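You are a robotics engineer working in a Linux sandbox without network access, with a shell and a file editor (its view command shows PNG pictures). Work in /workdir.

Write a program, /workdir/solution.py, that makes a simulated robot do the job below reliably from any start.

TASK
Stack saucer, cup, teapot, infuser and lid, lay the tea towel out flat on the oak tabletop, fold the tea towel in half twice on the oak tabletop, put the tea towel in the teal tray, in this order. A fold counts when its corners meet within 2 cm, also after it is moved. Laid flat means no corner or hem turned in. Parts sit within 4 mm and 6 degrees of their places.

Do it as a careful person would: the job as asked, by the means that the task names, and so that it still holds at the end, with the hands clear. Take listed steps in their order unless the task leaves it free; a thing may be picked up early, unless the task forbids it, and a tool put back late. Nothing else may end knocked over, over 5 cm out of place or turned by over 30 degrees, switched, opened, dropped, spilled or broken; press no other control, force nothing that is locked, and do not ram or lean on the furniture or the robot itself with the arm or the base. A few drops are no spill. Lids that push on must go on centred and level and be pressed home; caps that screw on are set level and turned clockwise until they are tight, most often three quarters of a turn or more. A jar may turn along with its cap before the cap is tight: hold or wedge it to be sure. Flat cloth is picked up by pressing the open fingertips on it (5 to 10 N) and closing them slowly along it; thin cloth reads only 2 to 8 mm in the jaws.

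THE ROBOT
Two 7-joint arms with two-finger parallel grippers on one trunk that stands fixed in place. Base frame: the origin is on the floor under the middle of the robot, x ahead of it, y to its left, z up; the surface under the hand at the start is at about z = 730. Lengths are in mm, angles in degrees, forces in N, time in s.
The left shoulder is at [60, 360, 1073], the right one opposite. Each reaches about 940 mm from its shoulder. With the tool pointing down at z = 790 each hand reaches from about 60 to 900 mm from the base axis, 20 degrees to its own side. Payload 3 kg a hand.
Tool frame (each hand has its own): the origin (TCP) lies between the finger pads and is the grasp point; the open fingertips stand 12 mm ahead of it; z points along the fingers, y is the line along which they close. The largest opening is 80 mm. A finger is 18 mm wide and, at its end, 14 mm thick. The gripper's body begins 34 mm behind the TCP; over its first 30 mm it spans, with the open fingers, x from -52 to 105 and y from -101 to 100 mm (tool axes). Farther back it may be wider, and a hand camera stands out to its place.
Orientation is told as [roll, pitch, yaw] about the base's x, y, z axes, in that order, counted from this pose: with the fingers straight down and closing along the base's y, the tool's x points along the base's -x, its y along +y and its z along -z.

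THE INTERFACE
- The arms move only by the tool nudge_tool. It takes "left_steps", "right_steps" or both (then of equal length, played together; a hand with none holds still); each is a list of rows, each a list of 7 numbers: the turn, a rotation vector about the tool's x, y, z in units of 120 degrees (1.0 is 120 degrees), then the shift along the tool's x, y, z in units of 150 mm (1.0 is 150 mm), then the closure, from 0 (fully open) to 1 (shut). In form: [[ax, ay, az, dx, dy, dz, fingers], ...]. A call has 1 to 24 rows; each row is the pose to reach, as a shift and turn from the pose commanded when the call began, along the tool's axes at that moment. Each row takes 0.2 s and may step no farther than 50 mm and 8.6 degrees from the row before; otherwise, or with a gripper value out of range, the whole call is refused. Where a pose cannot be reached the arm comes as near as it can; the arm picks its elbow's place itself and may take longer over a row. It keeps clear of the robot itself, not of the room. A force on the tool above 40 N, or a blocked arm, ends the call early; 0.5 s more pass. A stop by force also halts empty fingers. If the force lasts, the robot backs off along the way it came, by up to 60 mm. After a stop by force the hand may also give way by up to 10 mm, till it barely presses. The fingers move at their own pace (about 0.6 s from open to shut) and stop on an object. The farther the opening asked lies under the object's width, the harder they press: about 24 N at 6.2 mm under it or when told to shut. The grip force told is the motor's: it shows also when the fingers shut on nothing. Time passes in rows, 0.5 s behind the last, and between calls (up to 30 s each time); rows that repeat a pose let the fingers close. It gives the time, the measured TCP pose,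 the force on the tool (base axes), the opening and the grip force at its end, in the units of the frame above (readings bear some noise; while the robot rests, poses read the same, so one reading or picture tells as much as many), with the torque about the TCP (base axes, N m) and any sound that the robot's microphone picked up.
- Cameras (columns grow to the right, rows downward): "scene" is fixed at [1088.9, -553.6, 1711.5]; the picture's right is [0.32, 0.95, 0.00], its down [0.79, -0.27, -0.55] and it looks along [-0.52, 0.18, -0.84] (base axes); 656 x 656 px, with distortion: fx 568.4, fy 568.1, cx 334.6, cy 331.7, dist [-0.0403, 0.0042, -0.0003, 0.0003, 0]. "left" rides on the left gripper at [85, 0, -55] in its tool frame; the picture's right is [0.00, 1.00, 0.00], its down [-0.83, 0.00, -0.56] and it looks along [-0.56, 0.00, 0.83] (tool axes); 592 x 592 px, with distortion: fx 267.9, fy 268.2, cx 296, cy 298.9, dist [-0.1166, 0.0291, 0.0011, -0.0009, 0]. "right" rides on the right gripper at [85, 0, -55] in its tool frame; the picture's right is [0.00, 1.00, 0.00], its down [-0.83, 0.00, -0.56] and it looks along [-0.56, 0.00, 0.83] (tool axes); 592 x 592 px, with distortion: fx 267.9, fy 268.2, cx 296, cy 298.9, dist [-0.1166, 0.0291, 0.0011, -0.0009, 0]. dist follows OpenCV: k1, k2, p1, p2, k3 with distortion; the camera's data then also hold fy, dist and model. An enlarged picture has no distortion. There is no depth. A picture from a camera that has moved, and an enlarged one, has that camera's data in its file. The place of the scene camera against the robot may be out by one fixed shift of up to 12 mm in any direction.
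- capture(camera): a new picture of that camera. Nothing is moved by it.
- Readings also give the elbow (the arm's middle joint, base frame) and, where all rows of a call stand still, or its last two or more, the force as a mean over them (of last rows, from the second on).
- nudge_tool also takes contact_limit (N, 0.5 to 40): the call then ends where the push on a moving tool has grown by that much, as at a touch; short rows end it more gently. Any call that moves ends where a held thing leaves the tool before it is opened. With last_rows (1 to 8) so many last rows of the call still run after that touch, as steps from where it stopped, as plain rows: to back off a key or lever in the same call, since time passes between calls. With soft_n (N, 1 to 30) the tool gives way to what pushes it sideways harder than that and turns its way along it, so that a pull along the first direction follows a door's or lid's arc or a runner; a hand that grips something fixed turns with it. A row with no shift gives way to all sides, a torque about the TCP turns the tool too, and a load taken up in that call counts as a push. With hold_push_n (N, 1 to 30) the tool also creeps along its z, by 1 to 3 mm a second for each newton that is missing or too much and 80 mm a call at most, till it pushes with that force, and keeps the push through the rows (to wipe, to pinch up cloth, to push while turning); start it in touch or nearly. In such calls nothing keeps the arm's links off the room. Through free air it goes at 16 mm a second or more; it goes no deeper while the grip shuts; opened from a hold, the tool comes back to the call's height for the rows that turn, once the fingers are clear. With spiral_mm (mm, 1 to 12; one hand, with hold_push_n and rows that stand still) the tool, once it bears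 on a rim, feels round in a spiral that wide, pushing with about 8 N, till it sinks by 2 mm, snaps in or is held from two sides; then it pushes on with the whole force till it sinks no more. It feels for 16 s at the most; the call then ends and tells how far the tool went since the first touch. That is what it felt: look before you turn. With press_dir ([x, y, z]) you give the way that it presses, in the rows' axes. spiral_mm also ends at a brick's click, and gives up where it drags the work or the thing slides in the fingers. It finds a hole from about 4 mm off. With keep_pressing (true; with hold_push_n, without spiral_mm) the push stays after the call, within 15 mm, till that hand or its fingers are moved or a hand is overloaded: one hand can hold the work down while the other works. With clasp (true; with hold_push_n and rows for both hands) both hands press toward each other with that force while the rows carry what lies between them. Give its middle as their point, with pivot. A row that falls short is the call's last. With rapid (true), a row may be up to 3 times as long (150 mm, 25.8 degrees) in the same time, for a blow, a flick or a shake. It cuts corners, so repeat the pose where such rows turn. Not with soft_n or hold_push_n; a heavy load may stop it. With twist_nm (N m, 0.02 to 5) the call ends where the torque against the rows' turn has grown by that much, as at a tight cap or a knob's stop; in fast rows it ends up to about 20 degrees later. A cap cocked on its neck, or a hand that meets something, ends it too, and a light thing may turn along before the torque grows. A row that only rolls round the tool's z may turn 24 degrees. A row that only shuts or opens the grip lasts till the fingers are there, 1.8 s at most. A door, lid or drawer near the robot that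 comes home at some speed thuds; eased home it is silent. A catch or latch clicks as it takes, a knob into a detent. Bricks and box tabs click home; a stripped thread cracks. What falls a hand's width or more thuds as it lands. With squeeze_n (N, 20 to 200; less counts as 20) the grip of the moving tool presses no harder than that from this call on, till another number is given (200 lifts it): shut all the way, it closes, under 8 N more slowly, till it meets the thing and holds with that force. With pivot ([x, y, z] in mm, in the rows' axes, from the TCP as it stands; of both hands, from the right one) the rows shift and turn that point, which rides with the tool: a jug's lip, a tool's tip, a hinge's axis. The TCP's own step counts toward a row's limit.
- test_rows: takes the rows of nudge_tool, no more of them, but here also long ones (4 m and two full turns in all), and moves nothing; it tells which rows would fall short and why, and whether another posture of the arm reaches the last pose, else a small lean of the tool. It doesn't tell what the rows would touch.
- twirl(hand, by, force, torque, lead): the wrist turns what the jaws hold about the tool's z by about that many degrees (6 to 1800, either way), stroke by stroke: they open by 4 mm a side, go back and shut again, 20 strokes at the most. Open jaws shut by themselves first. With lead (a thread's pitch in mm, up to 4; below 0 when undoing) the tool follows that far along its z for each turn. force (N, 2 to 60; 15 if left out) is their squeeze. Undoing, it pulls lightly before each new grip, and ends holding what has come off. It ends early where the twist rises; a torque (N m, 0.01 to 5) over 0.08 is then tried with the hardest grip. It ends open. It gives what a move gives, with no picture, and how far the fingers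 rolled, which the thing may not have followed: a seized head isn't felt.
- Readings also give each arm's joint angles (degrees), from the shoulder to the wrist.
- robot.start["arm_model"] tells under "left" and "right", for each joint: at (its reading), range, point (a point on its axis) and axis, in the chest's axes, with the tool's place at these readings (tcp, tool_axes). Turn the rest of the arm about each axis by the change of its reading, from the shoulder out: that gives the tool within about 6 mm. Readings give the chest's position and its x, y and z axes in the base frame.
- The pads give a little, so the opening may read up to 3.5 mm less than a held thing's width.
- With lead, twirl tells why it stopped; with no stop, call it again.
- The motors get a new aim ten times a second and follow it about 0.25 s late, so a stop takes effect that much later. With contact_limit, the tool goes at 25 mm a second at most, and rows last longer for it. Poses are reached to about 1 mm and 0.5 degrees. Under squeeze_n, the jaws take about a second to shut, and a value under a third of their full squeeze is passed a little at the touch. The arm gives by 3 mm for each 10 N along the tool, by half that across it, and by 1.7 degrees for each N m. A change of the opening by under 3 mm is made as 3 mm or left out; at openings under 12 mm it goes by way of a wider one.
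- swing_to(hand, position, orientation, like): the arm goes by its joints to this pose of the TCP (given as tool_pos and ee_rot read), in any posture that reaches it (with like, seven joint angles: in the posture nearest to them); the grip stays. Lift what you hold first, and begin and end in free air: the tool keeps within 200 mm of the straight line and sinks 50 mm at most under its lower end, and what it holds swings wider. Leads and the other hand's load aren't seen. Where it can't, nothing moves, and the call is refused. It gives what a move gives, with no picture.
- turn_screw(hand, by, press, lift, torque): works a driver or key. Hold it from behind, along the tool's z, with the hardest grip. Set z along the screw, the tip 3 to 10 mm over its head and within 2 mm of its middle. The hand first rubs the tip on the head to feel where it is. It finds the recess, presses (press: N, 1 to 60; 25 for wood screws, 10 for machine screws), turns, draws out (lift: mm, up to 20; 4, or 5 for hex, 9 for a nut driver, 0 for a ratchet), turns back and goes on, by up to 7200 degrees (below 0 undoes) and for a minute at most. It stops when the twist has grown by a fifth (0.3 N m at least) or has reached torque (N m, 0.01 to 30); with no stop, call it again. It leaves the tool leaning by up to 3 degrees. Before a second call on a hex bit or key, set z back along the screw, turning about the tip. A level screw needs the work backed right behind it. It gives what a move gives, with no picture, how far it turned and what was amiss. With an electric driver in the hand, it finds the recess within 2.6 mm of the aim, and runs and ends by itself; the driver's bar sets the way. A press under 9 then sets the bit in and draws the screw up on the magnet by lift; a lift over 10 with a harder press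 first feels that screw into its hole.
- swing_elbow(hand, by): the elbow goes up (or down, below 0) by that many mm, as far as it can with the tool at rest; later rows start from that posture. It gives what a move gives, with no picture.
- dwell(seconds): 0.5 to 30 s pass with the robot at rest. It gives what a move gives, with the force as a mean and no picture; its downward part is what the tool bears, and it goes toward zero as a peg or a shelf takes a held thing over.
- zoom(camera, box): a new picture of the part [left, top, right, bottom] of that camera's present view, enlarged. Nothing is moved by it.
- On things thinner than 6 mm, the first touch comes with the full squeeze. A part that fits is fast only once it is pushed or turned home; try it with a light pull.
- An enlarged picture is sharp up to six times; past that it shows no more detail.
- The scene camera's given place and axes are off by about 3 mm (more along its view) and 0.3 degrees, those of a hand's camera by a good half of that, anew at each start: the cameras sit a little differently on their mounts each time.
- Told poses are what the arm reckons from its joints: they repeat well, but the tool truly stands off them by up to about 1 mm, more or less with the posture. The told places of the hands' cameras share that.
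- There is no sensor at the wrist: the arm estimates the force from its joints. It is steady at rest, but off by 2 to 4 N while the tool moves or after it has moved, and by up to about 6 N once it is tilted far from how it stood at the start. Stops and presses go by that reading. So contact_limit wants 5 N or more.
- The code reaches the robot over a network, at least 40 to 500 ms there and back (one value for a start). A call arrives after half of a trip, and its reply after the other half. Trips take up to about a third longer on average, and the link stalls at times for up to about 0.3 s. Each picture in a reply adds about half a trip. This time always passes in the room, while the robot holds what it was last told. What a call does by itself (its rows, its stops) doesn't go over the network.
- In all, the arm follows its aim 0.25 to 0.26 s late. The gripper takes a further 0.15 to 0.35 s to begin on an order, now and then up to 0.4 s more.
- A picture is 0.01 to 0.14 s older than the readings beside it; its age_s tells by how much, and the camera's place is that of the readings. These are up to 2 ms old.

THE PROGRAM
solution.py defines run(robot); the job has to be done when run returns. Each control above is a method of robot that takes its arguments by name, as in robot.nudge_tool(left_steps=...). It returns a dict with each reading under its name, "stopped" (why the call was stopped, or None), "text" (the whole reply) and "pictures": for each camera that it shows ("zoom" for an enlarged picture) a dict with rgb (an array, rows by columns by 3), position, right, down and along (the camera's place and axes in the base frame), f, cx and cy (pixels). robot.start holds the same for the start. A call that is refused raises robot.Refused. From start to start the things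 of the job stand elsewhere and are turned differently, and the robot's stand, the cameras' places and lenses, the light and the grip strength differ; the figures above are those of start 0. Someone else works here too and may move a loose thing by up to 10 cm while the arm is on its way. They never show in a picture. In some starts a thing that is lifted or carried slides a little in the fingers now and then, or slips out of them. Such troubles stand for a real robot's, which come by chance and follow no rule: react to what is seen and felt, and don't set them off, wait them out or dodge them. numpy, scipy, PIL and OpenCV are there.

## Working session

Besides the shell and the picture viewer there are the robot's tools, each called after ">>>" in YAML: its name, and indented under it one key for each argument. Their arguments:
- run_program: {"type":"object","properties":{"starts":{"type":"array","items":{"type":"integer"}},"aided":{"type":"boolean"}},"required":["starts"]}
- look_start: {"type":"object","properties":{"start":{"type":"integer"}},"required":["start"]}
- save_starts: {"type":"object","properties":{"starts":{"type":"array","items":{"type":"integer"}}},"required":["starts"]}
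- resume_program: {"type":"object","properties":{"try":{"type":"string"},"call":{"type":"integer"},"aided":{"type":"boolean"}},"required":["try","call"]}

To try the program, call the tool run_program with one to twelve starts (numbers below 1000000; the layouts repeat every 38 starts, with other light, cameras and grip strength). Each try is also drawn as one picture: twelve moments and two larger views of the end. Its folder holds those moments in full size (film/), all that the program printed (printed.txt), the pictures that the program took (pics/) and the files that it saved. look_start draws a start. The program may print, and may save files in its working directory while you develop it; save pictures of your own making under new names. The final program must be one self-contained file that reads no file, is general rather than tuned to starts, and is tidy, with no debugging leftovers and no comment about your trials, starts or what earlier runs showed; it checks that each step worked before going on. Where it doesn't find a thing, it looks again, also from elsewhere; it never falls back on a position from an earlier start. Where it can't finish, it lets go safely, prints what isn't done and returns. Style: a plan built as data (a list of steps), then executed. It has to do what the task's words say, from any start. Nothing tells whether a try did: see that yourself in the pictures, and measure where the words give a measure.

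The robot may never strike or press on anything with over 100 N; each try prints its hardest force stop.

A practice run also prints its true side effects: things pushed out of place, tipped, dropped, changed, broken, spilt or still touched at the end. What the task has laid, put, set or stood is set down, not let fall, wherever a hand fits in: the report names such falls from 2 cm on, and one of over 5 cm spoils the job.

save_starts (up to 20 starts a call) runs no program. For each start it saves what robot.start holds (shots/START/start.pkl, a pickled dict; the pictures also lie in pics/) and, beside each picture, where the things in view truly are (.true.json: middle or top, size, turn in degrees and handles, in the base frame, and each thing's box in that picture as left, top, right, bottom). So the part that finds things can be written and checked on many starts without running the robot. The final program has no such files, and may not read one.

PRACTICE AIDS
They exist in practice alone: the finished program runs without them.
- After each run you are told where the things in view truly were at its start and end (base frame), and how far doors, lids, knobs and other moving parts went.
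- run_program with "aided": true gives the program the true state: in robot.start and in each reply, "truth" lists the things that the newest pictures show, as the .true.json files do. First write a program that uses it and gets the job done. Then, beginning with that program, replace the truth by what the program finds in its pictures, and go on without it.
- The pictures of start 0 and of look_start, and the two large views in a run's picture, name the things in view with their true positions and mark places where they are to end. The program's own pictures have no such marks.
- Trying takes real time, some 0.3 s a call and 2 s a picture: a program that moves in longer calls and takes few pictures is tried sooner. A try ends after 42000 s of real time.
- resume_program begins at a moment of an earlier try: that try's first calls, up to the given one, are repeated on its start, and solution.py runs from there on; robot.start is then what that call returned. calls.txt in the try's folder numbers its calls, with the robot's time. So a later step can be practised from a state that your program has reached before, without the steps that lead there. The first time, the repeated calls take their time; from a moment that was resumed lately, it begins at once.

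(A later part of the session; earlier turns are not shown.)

View /workdir/view/a.png

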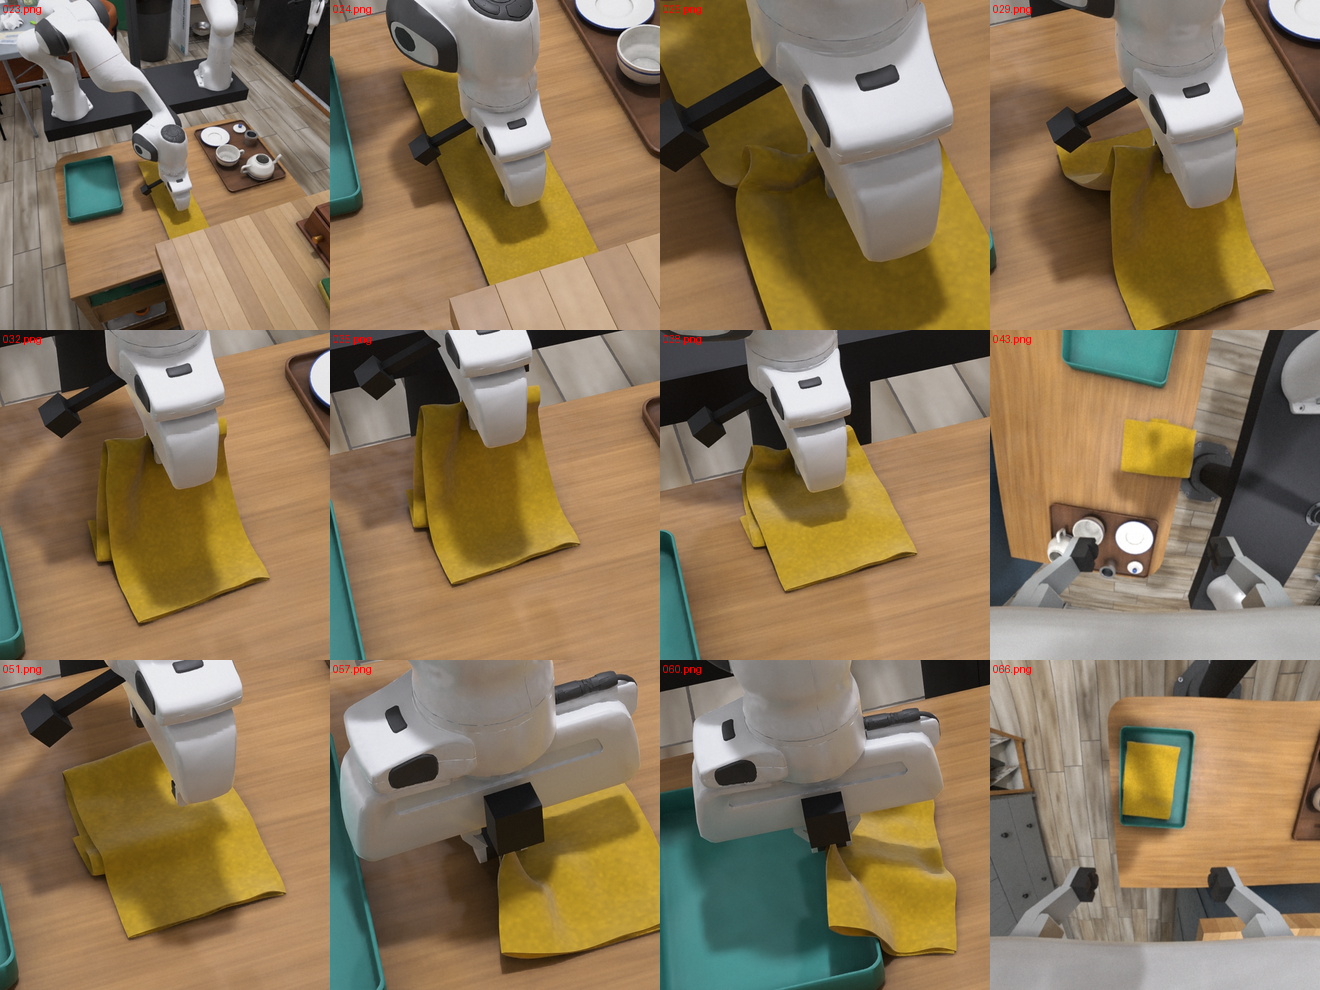

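```bash
cd /workdir; ls dev; wc -l dev/core.py dev/sight.py dev/tea.py dev/job.py dev/stack.py dev/cloth.py dev/towel.py dev/f1.py dev/x29.py
```

```text
air.py
b.sh
cloth.py
core.py
dbg.py
e1.py
e10.py
e11.py
e12.py
e13.py
e14.py
e2.py
e20.py
e21.py
e22.py
e23.py
e24.py
e25.py
e26.py
e27.py
e28.py
e29.py
e3.py
e4.py
e5.py
e6.py
e7.py
e8.py
e9.py
ex.py
f1.py
fake.py
ik.py
job.py
k.txt
ld.py
lib0.py
m.sh
m1.py
m2.py
mock.py
mont.py
p1.py
p10.py
p11.py
p12.py
p13.py
p14.py
p15.py
p2.py
p3.py
p4.py
p5.py
p6.py
p7.py
p8.py
p9.py
poses.py
s.sh
show.py
sight.py
stack.py
summ.py
summ2.py
tea.py
top.py
towel.py
tv.py
x.sh
x27.py
x28.py
x29.py
   344 dev/core.py
   128 dev/sight.py
   192 dev/tea.py
   188 dev/job.py
   228 dev/stack.py
   345 dev/cloth.py
   486 dev/towel.py
    47 dev/f1.py
    58 dev/x29.py
  2016 total
```

```bash
cd /workdir; cat dev/core.py dev/job.py
```

```text
import time
from dataclasses import dataclass
from itertools import combinations, product

import cv2
import numpy as np
from scipy import ndimage, optimize
from scipy.spatial.transform import Rotation

HANDS = ("left", "right")
TABLE_Z = 730.0
UP = np.array([0.0, 0.0, 1.0])
TOOL_DOWN = np.diag([-1.0, 1.0, -1.0])
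SHOULDER = {"left": np.array([60.0, 360.0, 1073.0]), "right": np.array([60.0, -360.0, 1073.0])}
CAMERA_AT = np.array([85.0, 0.0, -55.0])
CAMERA_AXES = np.array([[0.0, 1.0, 0.0], [-0.8281, 0.0, -0.5606], [-0.5606, 0.0, 0.8281]])
TIP = 12.0
OPEN = 80.0
HAND_BODY = np.array([(x, y, z) for x in (-35, 35) for y in (-101, -50, 0, 50, 101) for z in (-34, -100)]
                     + [(x, y, z) for x in (-52, 70, 105) for y in (-22, 22) for z in (-34, -85)]
                     + [(55 * np.cos(a), 55 * np.sin(a), z) for a in np.arange(8) * np.pi / 4 for z in (-140, -210)])
BALLS = np.array([50.0, 50.0, 42.0, 55.0, 62.0, 65.0, 60.0, 60.0, 65.0, 70.0, 85.0])
LEANS = np.array(sorted(np.arange(-36.0, 66.0, 4.0), key=abs))
IMPOSSIBLE = 1e4


# ---------------------------------------------------------------- geometry

def norm(v):
    return np.linalg.norm(v, axis=-1)


def unit(v):
    v = np.asarray(v, float)
    return v / np.maximum(norm(v), 1e-9)[..., None]


def wrap(angle, period=360.0):
    return (angle + period / 2) % period - period / 2


def heading(v):
    return np.degrees(np.arctan2(v[..., 1], v[..., 0]))


def bearing(angle):
    angle = np.radians(angle)
    return np.stack([np.cos(angle), np.sin(angle), 0.0 * angle], -1)


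def lacking(value, wanted, scale=10.0):
    """A cost that grows as a value falls short of what is wanted."""
    return (np.maximum(wanted - value, 0.0) / scale) ** 2


def ramp(x, low, high):
    return np.clip((x - low) / (high - low), 0.0, 1.0)


def at_height(p, z):
    return np.asarray(p, float) * [1.0, 1.0, 0.0] + UP * z


def turn(axis, angle):
    x, y, z = unit(axis)
    cross = np.array([[0.0, -z, y], [z, 0.0, -x], [-y, x, 0.0]])
    return np.eye(3) + np.sin(np.radians(angle)) * cross + (1 - np.cos(np.radians(angle))) * cross @ cross


def tipped(axis):
    """The shortest turn that takes the vertical to this axis."""
    return turn((-axis[1], axis[0], 0.0), np.degrees(np.arccos(np.clip(axis[2], -1, 1))))


def angle_between(a, b):
    return float(np.degrees(Rotation.from_matrix(a.T @ b).magnitude()))


def tool_axes(yaw, lean=0.0, toward=None):
    """Fingers down at this yaw, then leant so that they point toward the given heading."""
    toward = yaw if toward is None else toward
    return turn(bearing(toward - 90), lean) @ turn(UP, yaw) @ TOOL_DOWN


def yaw_of(axes):
    """The yaw that tool_axes was given for these axes."""
    return heading(tipped(-axes[:, 2]).T @ axes[:, 1]) - 90.0


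def other(hand):
    return "left" if hand == "right" else "right"


def azimuth(hand, p):
    return heading(p - SHOULDER[hand])


def wrist_roll(hand, p, yaw):
    """How far the last joint stands from the middle of its range at this yaw (it ends at 164)."""
    return wrap(yaw - azimuth(hand, p) - (45.0 if hand == "right" else -45.0))


def wrist_centre(hand, p, pointing):
    """Where the arm's wrist is when the fingers point this way at p."""
    forearm = unit(bearing(azimuth(hand, p - 207.0 * pointing)) - 0.3 * UP)
    return p - 207.0 * pointing - 88.0 * unit(forearm - pointing * np.sum(forearm * pointing, -1, keepdims=True))


def spare_reach(hand, p, pointing=-UP):
    """How far the arm is from being fully stretched or fully bent."""
    distance = norm(wrist_centre(hand, p, pointing) - SHOULDER[hand])
    return np.minimum(distance - 228.0, 712.0 - distance)


def strain(hand, p, axes):
    """A cost that grows as a pose nears the limits of the arm and is huge beyond them."""
    spare = (spare_reach(hand, p, axes[:, 2]) / 40.0, (160.0 - abs(wrist_roll(hand, p, yaw_of(axes)))) / 30.0)
    return sum(30.0 * lacking(x, 1.0, 1.0) + (x < 0) * IMPOSSIBLE for x in spare)


def pointing_for_reach(hand, p, aside=0.0):
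    """The way the tool points at p with the least lean along the arm, and whether it reaches at all."""
    p, leans = p[..., None, :], np.radians(LEANS)[:, None]
    pointings = unit(bearing(azimuth(hand, p)) * np.sin(leans) - UP * np.cos(leans) + (aside * np.ones(3))[..., None, :])
    spare = np.minimum(spare_reach(hand, p, pointings), 10.0)
    return np.take_along_axis(pointings, np.argmax(spare, -1)[..., None, None], -2)[..., 0, :], spare.max(-1) > 5.0


def leant_for_reach(hand, p, yaw, aside=0.0):
    return tipped(-pointing_for_reach(hand, p, aside)[0]) @ tool_axes(yaw)


def arm_balls(hand, p, pointing, yaw):
    """The middles of balls, with the radii BALLS, that cover the arm from the gripper to the shoulder."""
    shoulder, wrist = SHOULDER[hand], wrist_centre(hand, p, pointing)
    outward, distance = unit(wrist - shoulder), np.clip(norm(wrist - shoulder), 100.0, 718.0)[..., None]
    along = (326.0 ** 2 - 393.0 ** 2 + distance ** 2) / (2 * distance)
    elbow = shoulder + outward * along + unit(UP - outward * outward[..., 2:]) * np.sqrt(326.0 ** 2 - along ** 2)
    across = unit(np.cross(bearing(yaw), pointing))
    body, camera = p - 66.0 * pointing, np.cross(across, pointing)
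    return np.stack(np.broadcast_arrays(body - 62.0 * across, body + 62.0 * across, body + 70.0 * camera,
                                        p - 130.0 * pointing, p - 207.0 * pointing, *np.linspace(wrist, elbow, 4),
                                        (elbow + shoulder) / 2, shoulder), -2)


def posed_balls(hand, p, axes):
    return arm_balls(hand, p, axes[:, 2], yaw_of(axes))


def arm_gap(first, second):
    """How far the balls of two arms stay apart; a single point stands for a shoulder."""
    radii = BALLS[:, None] + BALLS[-second.shape[-2]:]
    return (norm(first[..., :, None, :] - second[..., None, :, :]) - radii).min((-1, -2))


def crowding(first, second):
    """A cost that grows as the two arms near each other."""
    gap = arm_gap(first, second)
    return lacking(gap, 110.0, 12.0) + (gap < 12.0) * IMPOSSIBLE


def hand_points(p, axes, gap):
    """Points on the outside of the fingers, the gripper, its camera and the wrist."""
    fingers = [(x, side * (gap / 2 + y), z) for x in (-9, 9) for side in (-1, 1)
               for y, z in ((0, TIP), (14, TIP), (22, -15))]
    return p + np.vstack([fingers, HAND_BODY]) @ axes.T


# ---------------------------------------------------------------- cameras

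class View:
    """A picture with its camera model. A hand's camera is given the opening of its fingers.

    tones holds redness, yellowness and brightness, all logarithmic so that shade changes only the last.
    """

    def __init__(self, picture, gap=None):
        self.rgb = np.asarray(picture["rgb"])
        self.origin = np.asarray(picture["position"], float)
        self.axes = np.array([picture["right"], picture["down"], picture["along"]], float)
        self.focal = np.array([picture["f"], picture.get("fy") or picture["f"]], float)
        self.centre = np.array([picture["cx"], picture["cy"]], float)
        dist = picture.get("dist")
        self.dist = np.zeros(5) if dist is None else np.asarray(dist, float)
        self.gap = gap
        r, g, b = np.moveaxis(np.log(cv2.GaussianBlur(self.rgb.astype(np.float32), (0, 0), 0.7) + 4.0), -1, 0)
        self.tones = np.stack([r - g, g - b, (r + g + b) / 3], -1)

    def distort(self, xy):
        k1, k2, p1, p2, k3 = self.dist
        x, y = xy[..., 0], xy[..., 1]
        r2 = np.minimum(x * x + y * y, 6.0)
        k = 1 + r2 * (k1 + r2 * (k2 + r2 * k3))
        return np.stack([x * k + 2 * p1 * x * y + p2 * (r2 + 2 * x * x),
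                         y * k + p1 * (r2 + 2 * y * y) + 2 * p2 * x * y], -1)

    def slopes(self, points):
        local = (np.asarray(points, float) - self.origin) @ self.axes.T
        return local[..., :2] / np.maximum(local[..., 2:], 1e-3)

    def project(self, points):
        return self.distort(self.slopes(points)) * self.focal + self.centre

    def sample(self, image, points):
        """The image's values at these points, and which of them lie in the picture clear of the hand."""
        xy = self.slopes(points)
        pixels = self.distort(xy) * self.focal + self.centre
        seen = np.all((pixels >= 1) & (pixels <= np.array(self.rgb.shape[1::-1]) - 2), -1)
        if self.gap is not None:
            across, down = np.abs(xy[..., 0]), xy[..., 1]
            beside = across * (100.0 - 45.0 * np.clip(down - 0.3, 0, 1)) - self.gap / 2
            seen &= (down < 0.2) | ((down < 0.72) & ((beside < -3.0) | (beside > 22.0 + 45.0 * (down - 0.2))))
        flat = np.clip(pixels, -9, 9999).reshape(-1, 2).astype(np.float32)
        padded = np.resize(flat, (len(flat) // 1024 + 1, 1024, 2))
        values = cv2.remap(image, padded, None, cv2.INTER_LINEAR, borderMode=cv2.BORDER_REPLICATE)
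        return values.reshape(-1, *image.shape[2:])[:len(flat)].reshape(seen.shape + image.shape[2:]), seen


# ---------------------------------------------------------------- motion

class Rig:
    """The robot, driven by absolute poses in the base frame."""

    def __init__(self, robot):
        self.robot = robot
        self.reading = robot.start
        self.aim = {hand: self.pose(hand) for hand in HANDS}
        self.gap = {hand: self.width(hand) if self.width(hand) > 10 else 0.0 for hand in HANDS}
        self.cast = {}

    def call(self, control, **arguments):
        reply = getattr(self.robot, control)(**arguments)
        if "left_tool_pos" in reply:
            self.reading = reply
        return reply

    def pose(self, hand):
        rotation = Rotation.from_euler("xyz", self.reading[hand + "_ee_rot"], degrees=True)
        return np.array(self.reading[hand + "_tool_pos"], float), rotation.as_matrix() @ TOOL_DOWN

    def width(self, hand):
        return float(self.reading[hand + "_width"])

    def force(self, hand):
        return np.array(self.reading.get(hand + "_mean force", self.reading[hand + "_wrist_force"]), float)

    def view(self, camera, picture):
        view = View(picture, self.width(camera) if camera in HANDS else None)
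        view.tones -= self.cast.get(camera, 0.0)
        return view

    def capture(self, camera):
        return self.view(camera, self.call("capture", camera=camera)["pictures"][camera])

    def zoom(self, hand, point, radius):
        """An enlarged picture of the hand's camera that shows so many mm round a point."""
        p, axes = self.pose(hand)
        lens = View(self.robot.start["pictures"][hand])
        local = CAMERA_AXES @ (axes.T @ (point - p) - CAMERA_AT)
        half = float(np.clip(lens.focal[0] * radius * norm(local) / local[2] ** 2, 50, 290))
        middle = np.clip(lens.distort(local[:2] / local[2]) * lens.focal + lens.centre, half, lens.rgb.shape[0] - half)
        box = [int(x) for x in (*(middle - half), *(middle + half))]
        return self.view(hand, self.call("zoom", camera=hand, box=box)["pictures"]["zoom"])

    def samples(self, legs, step, swing):
        """Cuts legs ({hand: (position, axes, gap)}, None = as before) into rows that the arms may take."""
        hands = [hand for hand in HANDS if any(hand in leg for leg in legs)]
        now = {hand: (*self.aim[hand], self.gap[hand]) for hand in hands}
        rows = []
        for leg in legs:
            goal = {}
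            for hand in hands:
                wanted = tuple(leg.get(hand, ())) + (None,) * 3
                goal[hand] = tuple(old if new is None else new for old, new in zip(now[hand], wanted))
            count = leg.get("rows", 1)
            for hand in hands:
                count = max(count, norm(goal[hand][0] - now[hand][0]) / step,
                            angle_between(now[hand][1], goal[hand][1]) / swing)
            count = int(np.ceil(count - 0.01))
            for share in np.arange(1, count + 1) / max(count, 1):
                row = {}
                for hand in hands:
                    (p, axes, gap), (q, goal_axes, goal_gap) = now[hand], goal[hand]
                    spin = Rotation.from_matrix(axes.T @ goal_axes).as_rotvec()
                    row[hand] = (p + (q - p) * share, axes @ Rotation.from_rotvec(spin * share).as_matrix(),
                                 gap + (goal_gap - gap) * share)
                rows.append(row)
            now = goal
        return rows

    def steps(self, hand, rows):
        origin, base = self.aim[hand]
        return [[float(v) for v in (*np.degrees(Rotation.from_matrix(base.T @ axes).as_rotvec()) / 120.0,
                                    *base.T @ (p - origin) / 150.0, np.clip(round(1 - gap / OPEN, 6), 0, 1))]
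                for p, axes, gap in (row[hand] for row in rows)]

    def play(self, legs, step=48.0, swing=8.4, **options):
        """Runs the legs. Tells whether the hands got to their end."""
        rows = self.samples(legs, step, swing)
        while rows:
            part, rows = rows[:21], rows[21:]
            reply = self.call("nudge_tool", **{hand + "_steps": self.steps(hand, part) for hand in part[0]}, **options)
            arrived = not reply["stopped"]
            for hand, (p, axes, gap) in part[-1].items():
                true_p, true_axes = self.pose(hand)
                near = norm(true_p - p) < 15.0 and angle_between(true_axes, axes) < 4.0
                exact = near and not reply["stopped"] and "hold_push_n" not in options
                self.aim[hand] = (p, axes) if exact else (true_p, true_axes)
                self.gap[hand] = gap
                arrived = arrived and near
            if not arrived:
                return False
        return True

    def can(self, legs):
        """Whether the arms would get through these legs without coming near each other."""
        gaps = [arm_gap(*(posed_balls(hand, *row.get(hand, self.aim[hand])[:2]) for hand in HANDS))
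                for row in [{}] + self.samples(legs, 60.0, 30.0)]
        if min(gaps) < min(5.0, gaps[0] - 3.0):
            return False
        rows = self.samples(legs, np.inf, np.inf)[:24]
        reply = self.call("test_rows", **{hand + "_steps": self.steps(hand, rows) for hand in rows[0]})
        return not any("would fall short" in key for key in reply)

    def settle(self, *hands):
        """Lets the hands come to rest and counts further steps from where they truly are."""
        self.play([{hand: () for hand in hands}])
        for hand in hands:
            self.aim[hand] = self.pose(hand)

    def route(self, hand, start, goal, gap=None, parts=4):
        """Poses from start to goal that keep off the shoulder and turn the wrist the way its joint allows."""
        ends = [(norm(p[:2] - SHOULDER[hand][:2]), azimuth(hand, p), p[2], wrist_roll(hand, p, yaw_of(axes)),
                 *axes[:, 2]) for p, axes in (start, goal)]
        poses = []
        for radius, angle, z, roll, *pointing in np.linspace(*np.array(ends), parts + 1)[1:-1]:
            p = at_height(SHOULDER[hand] + bearing(angle) * radius, z)
            yaw = roll - wrist_roll(hand, p, 0.0)
            axes = tipped(-unit(pointing)) @ tool_axes(yaw)
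            poses.append((p, axes if spare_reach(hand, p, axes[:, 2]) > 4.0 else leant_for_reach(hand, p, yaw), gap))
        return poses + [(*goal, gap)]

    def move(self, hand, *poses, **options):
        return self.play([{hand: pose} for pose in poses], **options)


# ---------------------------------------------------------------- the workplace

RANKS = np.array([0, 1, 2, 3, 5, 7, 10, 15, 22, 32, 50, 80, 120, 200])


class Failed(Exception):
    """A step did not come out as it should."""


class Job:
    """The robot together with what it has found out about the table."""

    def __init__(self, robot):
        self.rig = Rig(robot)
        self.table = self.tray = self.tea_tray = self.towel = self.outline = None
        self.placings, self.homes, self.under, self.cornered = {}, {}, {}, set()

    def holds(self, hand):
        return self.rig.gap[hand] == 0.0 and self.rig.width(hand) > 0.6

    def free_hands(self):
        return [hand for hand in HANDS if not self.holds(hand)]

    def posts(self, skip=()):
        """What stands on the table, as upright cylinders: x, y, radius, top."""
        posts = [(0.0, 0.0, 0.0, 0.0)]
        for part, placing in self.placings.items():
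            if part not in skip:
                posts.append((*placing.foot[:2], part.radius, placing.foot[2] + part.height))
                posts += [(*(placing.foot + bearing(placing.handle) * r)[:2], 8.0, placing.foot[2] + h + 6.0)
                          for r, h in part.limbs]
        for frame, half, height in ((self.tray, TRAY_HALF, TRAY_RIM), (self.tea_tray, TEA_TRAY_HALF, TEA_TRAY_RIM)):
            if frame:
                rim = frame.grid(*half, half[0] / 8)
                posts += [(*p[:2], 6.0, TABLE_Z + height) for p in (*rim[0], *rim[-1], *rim[:, 0], *rim[:, -1])]
        return np.array(posts)

    def clearance(self, p, axes, gap, posts):
        """How far the hand stays from the posts, from the table and from whatever lies beyond its far edge."""
        points = hand_points(p, axes, gap)
        beside = norm(points[:, None, :2] - posts[:, :2]) - posts[:, 2]
        room = min(np.maximum(beside, points[:, None, 2] - posts[:, 3]).min(),
                   points[-len(HAND_BODY):, 2].min() - TABLE_Z)
        return min(room, TABLE_HALF[0] + 20.0 - self.table.local(points)[:, 0].max()) if self.table else room

    def pose_cost(self, hand, p, axes, gap, posts):
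        """The arm's strain in a pose plus a cost for coming near anything, the other arm included if it is busy."""
        cost = strain(hand, p, axes)
        if cost < IMPOSSIBLE:
            room = self.clearance(p, axes, gap, posts)
            cost += 10.0 * lacking(room, 25.0) + (room < 4.0) * IMPOSSIBLE
            arm = posed_balls(other(hand), *self.rig.aim[other(hand)])
            cost += crowding(posed_balls(hand, p, axes), arm if self.holds(other(hand)) else arm[-1:])
        return cost

    def turn_cost(self, hand, p, axes):
        """A small cost for the turn of the wrist that the way to a pose takes."""
        here, now = self.rig.aim[hand]
        return abs(wrist_roll(hand, p, yaw_of(axes)) - wrist_roll(hand, here, yaw_of(now))) / 30.0

    def way(self, hand, p, axes, gap):
        """The poses of the lowest way to a pose that passes over everything."""
        here, now = self.rig.aim[hand]
        posts = self.posts()
        for floor in np.arange(TABLE_Z + 60.0, TABLE_Z + 330.0, 40.0):
            start, goal = ((at_height(q, max(q[2], floor)), r) for q, r in ((here, now), (p, axes)))
            poses = self.rig.route(hand, start, goal, gap, 8)
            if all(self.clearance(q, r, OPEN, posts) > 25.0 for q, r, _ in poses):
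                break
        return [start, *self.rig.route(hand, start, goal, gap), (p, axes)]

    def legs_to(self, goals):
        """The legs that take empty hands to poses, given as {hand: (position, axes, gap)}."""
        ways = {hand: self.way(hand, *goal) for hand, goal in goals.items()}
        return [dict(zip(ways, poses), rows=0) for poses in zip(*ways.values())] + [{hand: () for hand in goals}]

    def go(self, goals):
        if not self.rig.play(self.legs_to(goals)):
            raise Failed("the way of the " + " and the ".join(goals) + " hand was barred")

    def go_to_best(self, options):
        """Takes a hand to the cheapest option (cost, hand, position, axes) that a dry run finds a way to."""
        options = sorted((option for option in options if option[0] < IMPOSSIBLE), key=lambda option: option[0])
        for rank in RANKS[RANKS < len(options)]:
            _, hand, p, axes = options[rank]
            self.park(other(hand))
            if self.rig.can(self.legs_to({hand: (p, axes, OPEN)})):
                self.go({hand: (p, axes, OPEN)})
                return hand
        raise Failed("no hand gets to where it could look from")

    def park(self, *hands):
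        """Takes those of these hands that are free out of the way."""
        goals = {}
        for hand in hands:
            angle = 50.0 if hand == "left" else -50.0
            p = at_height(SHOULDER[hand] + bearing(angle) * 350.0, 1090.0)
            if not self.holds(hand) and norm(self.rig.aim[hand][0] - p) > 20.0:
                goals[hand] = (p, tool_axes(angle), OPEN)
        for _ in range(3):
            if not goals or self.rig.can(self.legs_to(goals)):
                break
            for hand in goals:
                self.back_away(hand)
        if goals:
            self.go(goals)

    def back_away(self, hand):
        """Moves a hand a little, the way that takes its arm farthest from the other one."""
        rig, posts, options = self.rig, self.posts(), []
        (p, axes), arm = rig.aim[hand], posed_balls(other(hand), *self.rig.aim[other(hand)])
        room = min(self.clearance(p, axes, rig.gap[hand], posts) - 1.0, 20.0)
        for angle, up in product(np.arange(0.0, 360.0, 30.0), (0.0, 60.0, 140.0)):
            q = p + bearing(angle) * 130.0 + UP * up
            pose = (q, leant_for_reach(hand, q, yaw_of(axes)))
            if all(self.clearance(*row[hand], posts) > room for row in rig.samples([{hand: pose}], 30.0, 15.0)):
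                options.append((strain(hand, *pose) - arm_gap(posed_balls(hand, *pose), arm), pose))
        options.sort(key=lambda option: option[0])
        for rank in RANKS[RANKS < len(options)]:
            if rig.can([{hand: options[rank][1]}]):
                rig.move(hand, options[rank][1])
                return

    def look(self, target, distance):
        """A picture of a point from above, by the hand that gets there best."""
        posts, options = self.posts(), []
        for hand, yaw, lean in product(self.free_hands(), np.arange(0.0, 360.0, 20.0), (-17.0, -8.0, 0.0, 10.0, 20.0, 30.0)):
            axes = tool_axes(yaw, lean)
            p = target - axes @ (unit((-0.3, 0.0, 1.0)) * distance + CAMERA_AT)
            cost = self.pose_cost(hand, p, axes, OPEN, posts) + self.turn_cost(hand, p, axes) + (lean + 17.0) / 2
            options.append((cost + norm(p - self.rig.aim[hand][0]) / 60.0, hand, p, axes))
        return self.capture(self.go_to_best(options))

    def hover(self, target, distance, hands=HANDS, last=None):
        """Takes a hand over a point, so that its wrist can turn half round there, to about the yaw last."""
        posts, options = self.posts(), []
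        for hand, yaw, lean in product(hands, np.arange(0.0, 360.0, 15.0), (0.0, -12.0, 12.0, -24.0, 24.0)):
            pair = [tool_axes(yaw + half_turn, lean, azimuth(hand, target)) for half_turn in (180.0, 0.0)]
            p = target - pair[0][:, 2] * distance
            cost = sum(self.pose_cost(hand, p, axes, OPEN, posts) for axes in pair) + abs(lean)
            cost += self.turn_cost(hand, p, pair[0]) + (0.0 if last is None else abs(wrap(yaw - last)) / 10.0)
            options.append((cost + norm(p - self.rig.aim[hand][0]) / 60.0, hand, p, pair[0]))
        return self.go_to_best(options)

    def turn_half_round(self, hand):
        """Two looks half a turn apart cancel how the camera sits on its mount."""
        p, axes = self.rig.aim[hand]
        roll = np.copysign(90.0, wrist_roll(hand, p, yaw_of(axes)))
        self.rig.move(hand, (p, axes @ turn(UP, roll)), (p, axes @ turn(UP, 2 * roll)), (), swing=20.0)

    def capture(self, camera):
        """A picture in white light; a camera's first one of the tabletop tells its colour cast."""
        view = self.rig.capture(camera)
        if self.table and camera not in self.rig.cast:
            cast = colour_cast(view, self.table)
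            if cast is not None:
                self.rig.cast[camera] = cast
                view.tones -= cast
        return view


def survey(job):
    """Finds the table, the trays and the tea things."""
    rig = job.rig
    views = [rig.view(camera, picture) for camera, picture in rig.robot.start["pictures"].items()]
    job.table = job.table or find_table(views)
    if job.table is None:
        job.park(*HANDS)
        views += [rig.capture("scene")] + [job.look(np.array([520.0, y, TABLE_Z]), 420.0) for y in (-250.0, 250.0)]
        job.table = find_table(views)
    if job.table is None:
        raise Failed("the table was not found")
    views = [job.look(job.table.at(-60.0, v), 400.0) for v in (-220.0, 240.0)]
    job.table = find_table(views + [rig.view("scene", rig.robot.start["pictures"]["scene"])]) or job.table
    for u, v in ((40.0, 280.0), (-60.0, 0.0), (-150.0, 300.0), (60.0, -240.0)):
        views.append(job.look(job.table.at(u, v), 370.0))
        job.tray = find_tray(views, job.table, tealness, TRAY_HALF, TRAY_RIM)
        job.tea_tray = find_tray(views, job.table, brownness, TEA_TRAY_HALF, TEA_TRAY_RIM)
        job.placings = search_parts(views, PARTS, job.table)
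        if job.tray and job.tea_tray and len(job.placings) == len(PARTS):
            break
    else:
        raise Failed("a tray or one of the tea things was not found")
    for part in (CUP, TEAPOT):
        job.placings[part].handle = handle_heading(views, part, job.placings[part])
    job.towel = job.table.at(-60.0, 0.0)
```

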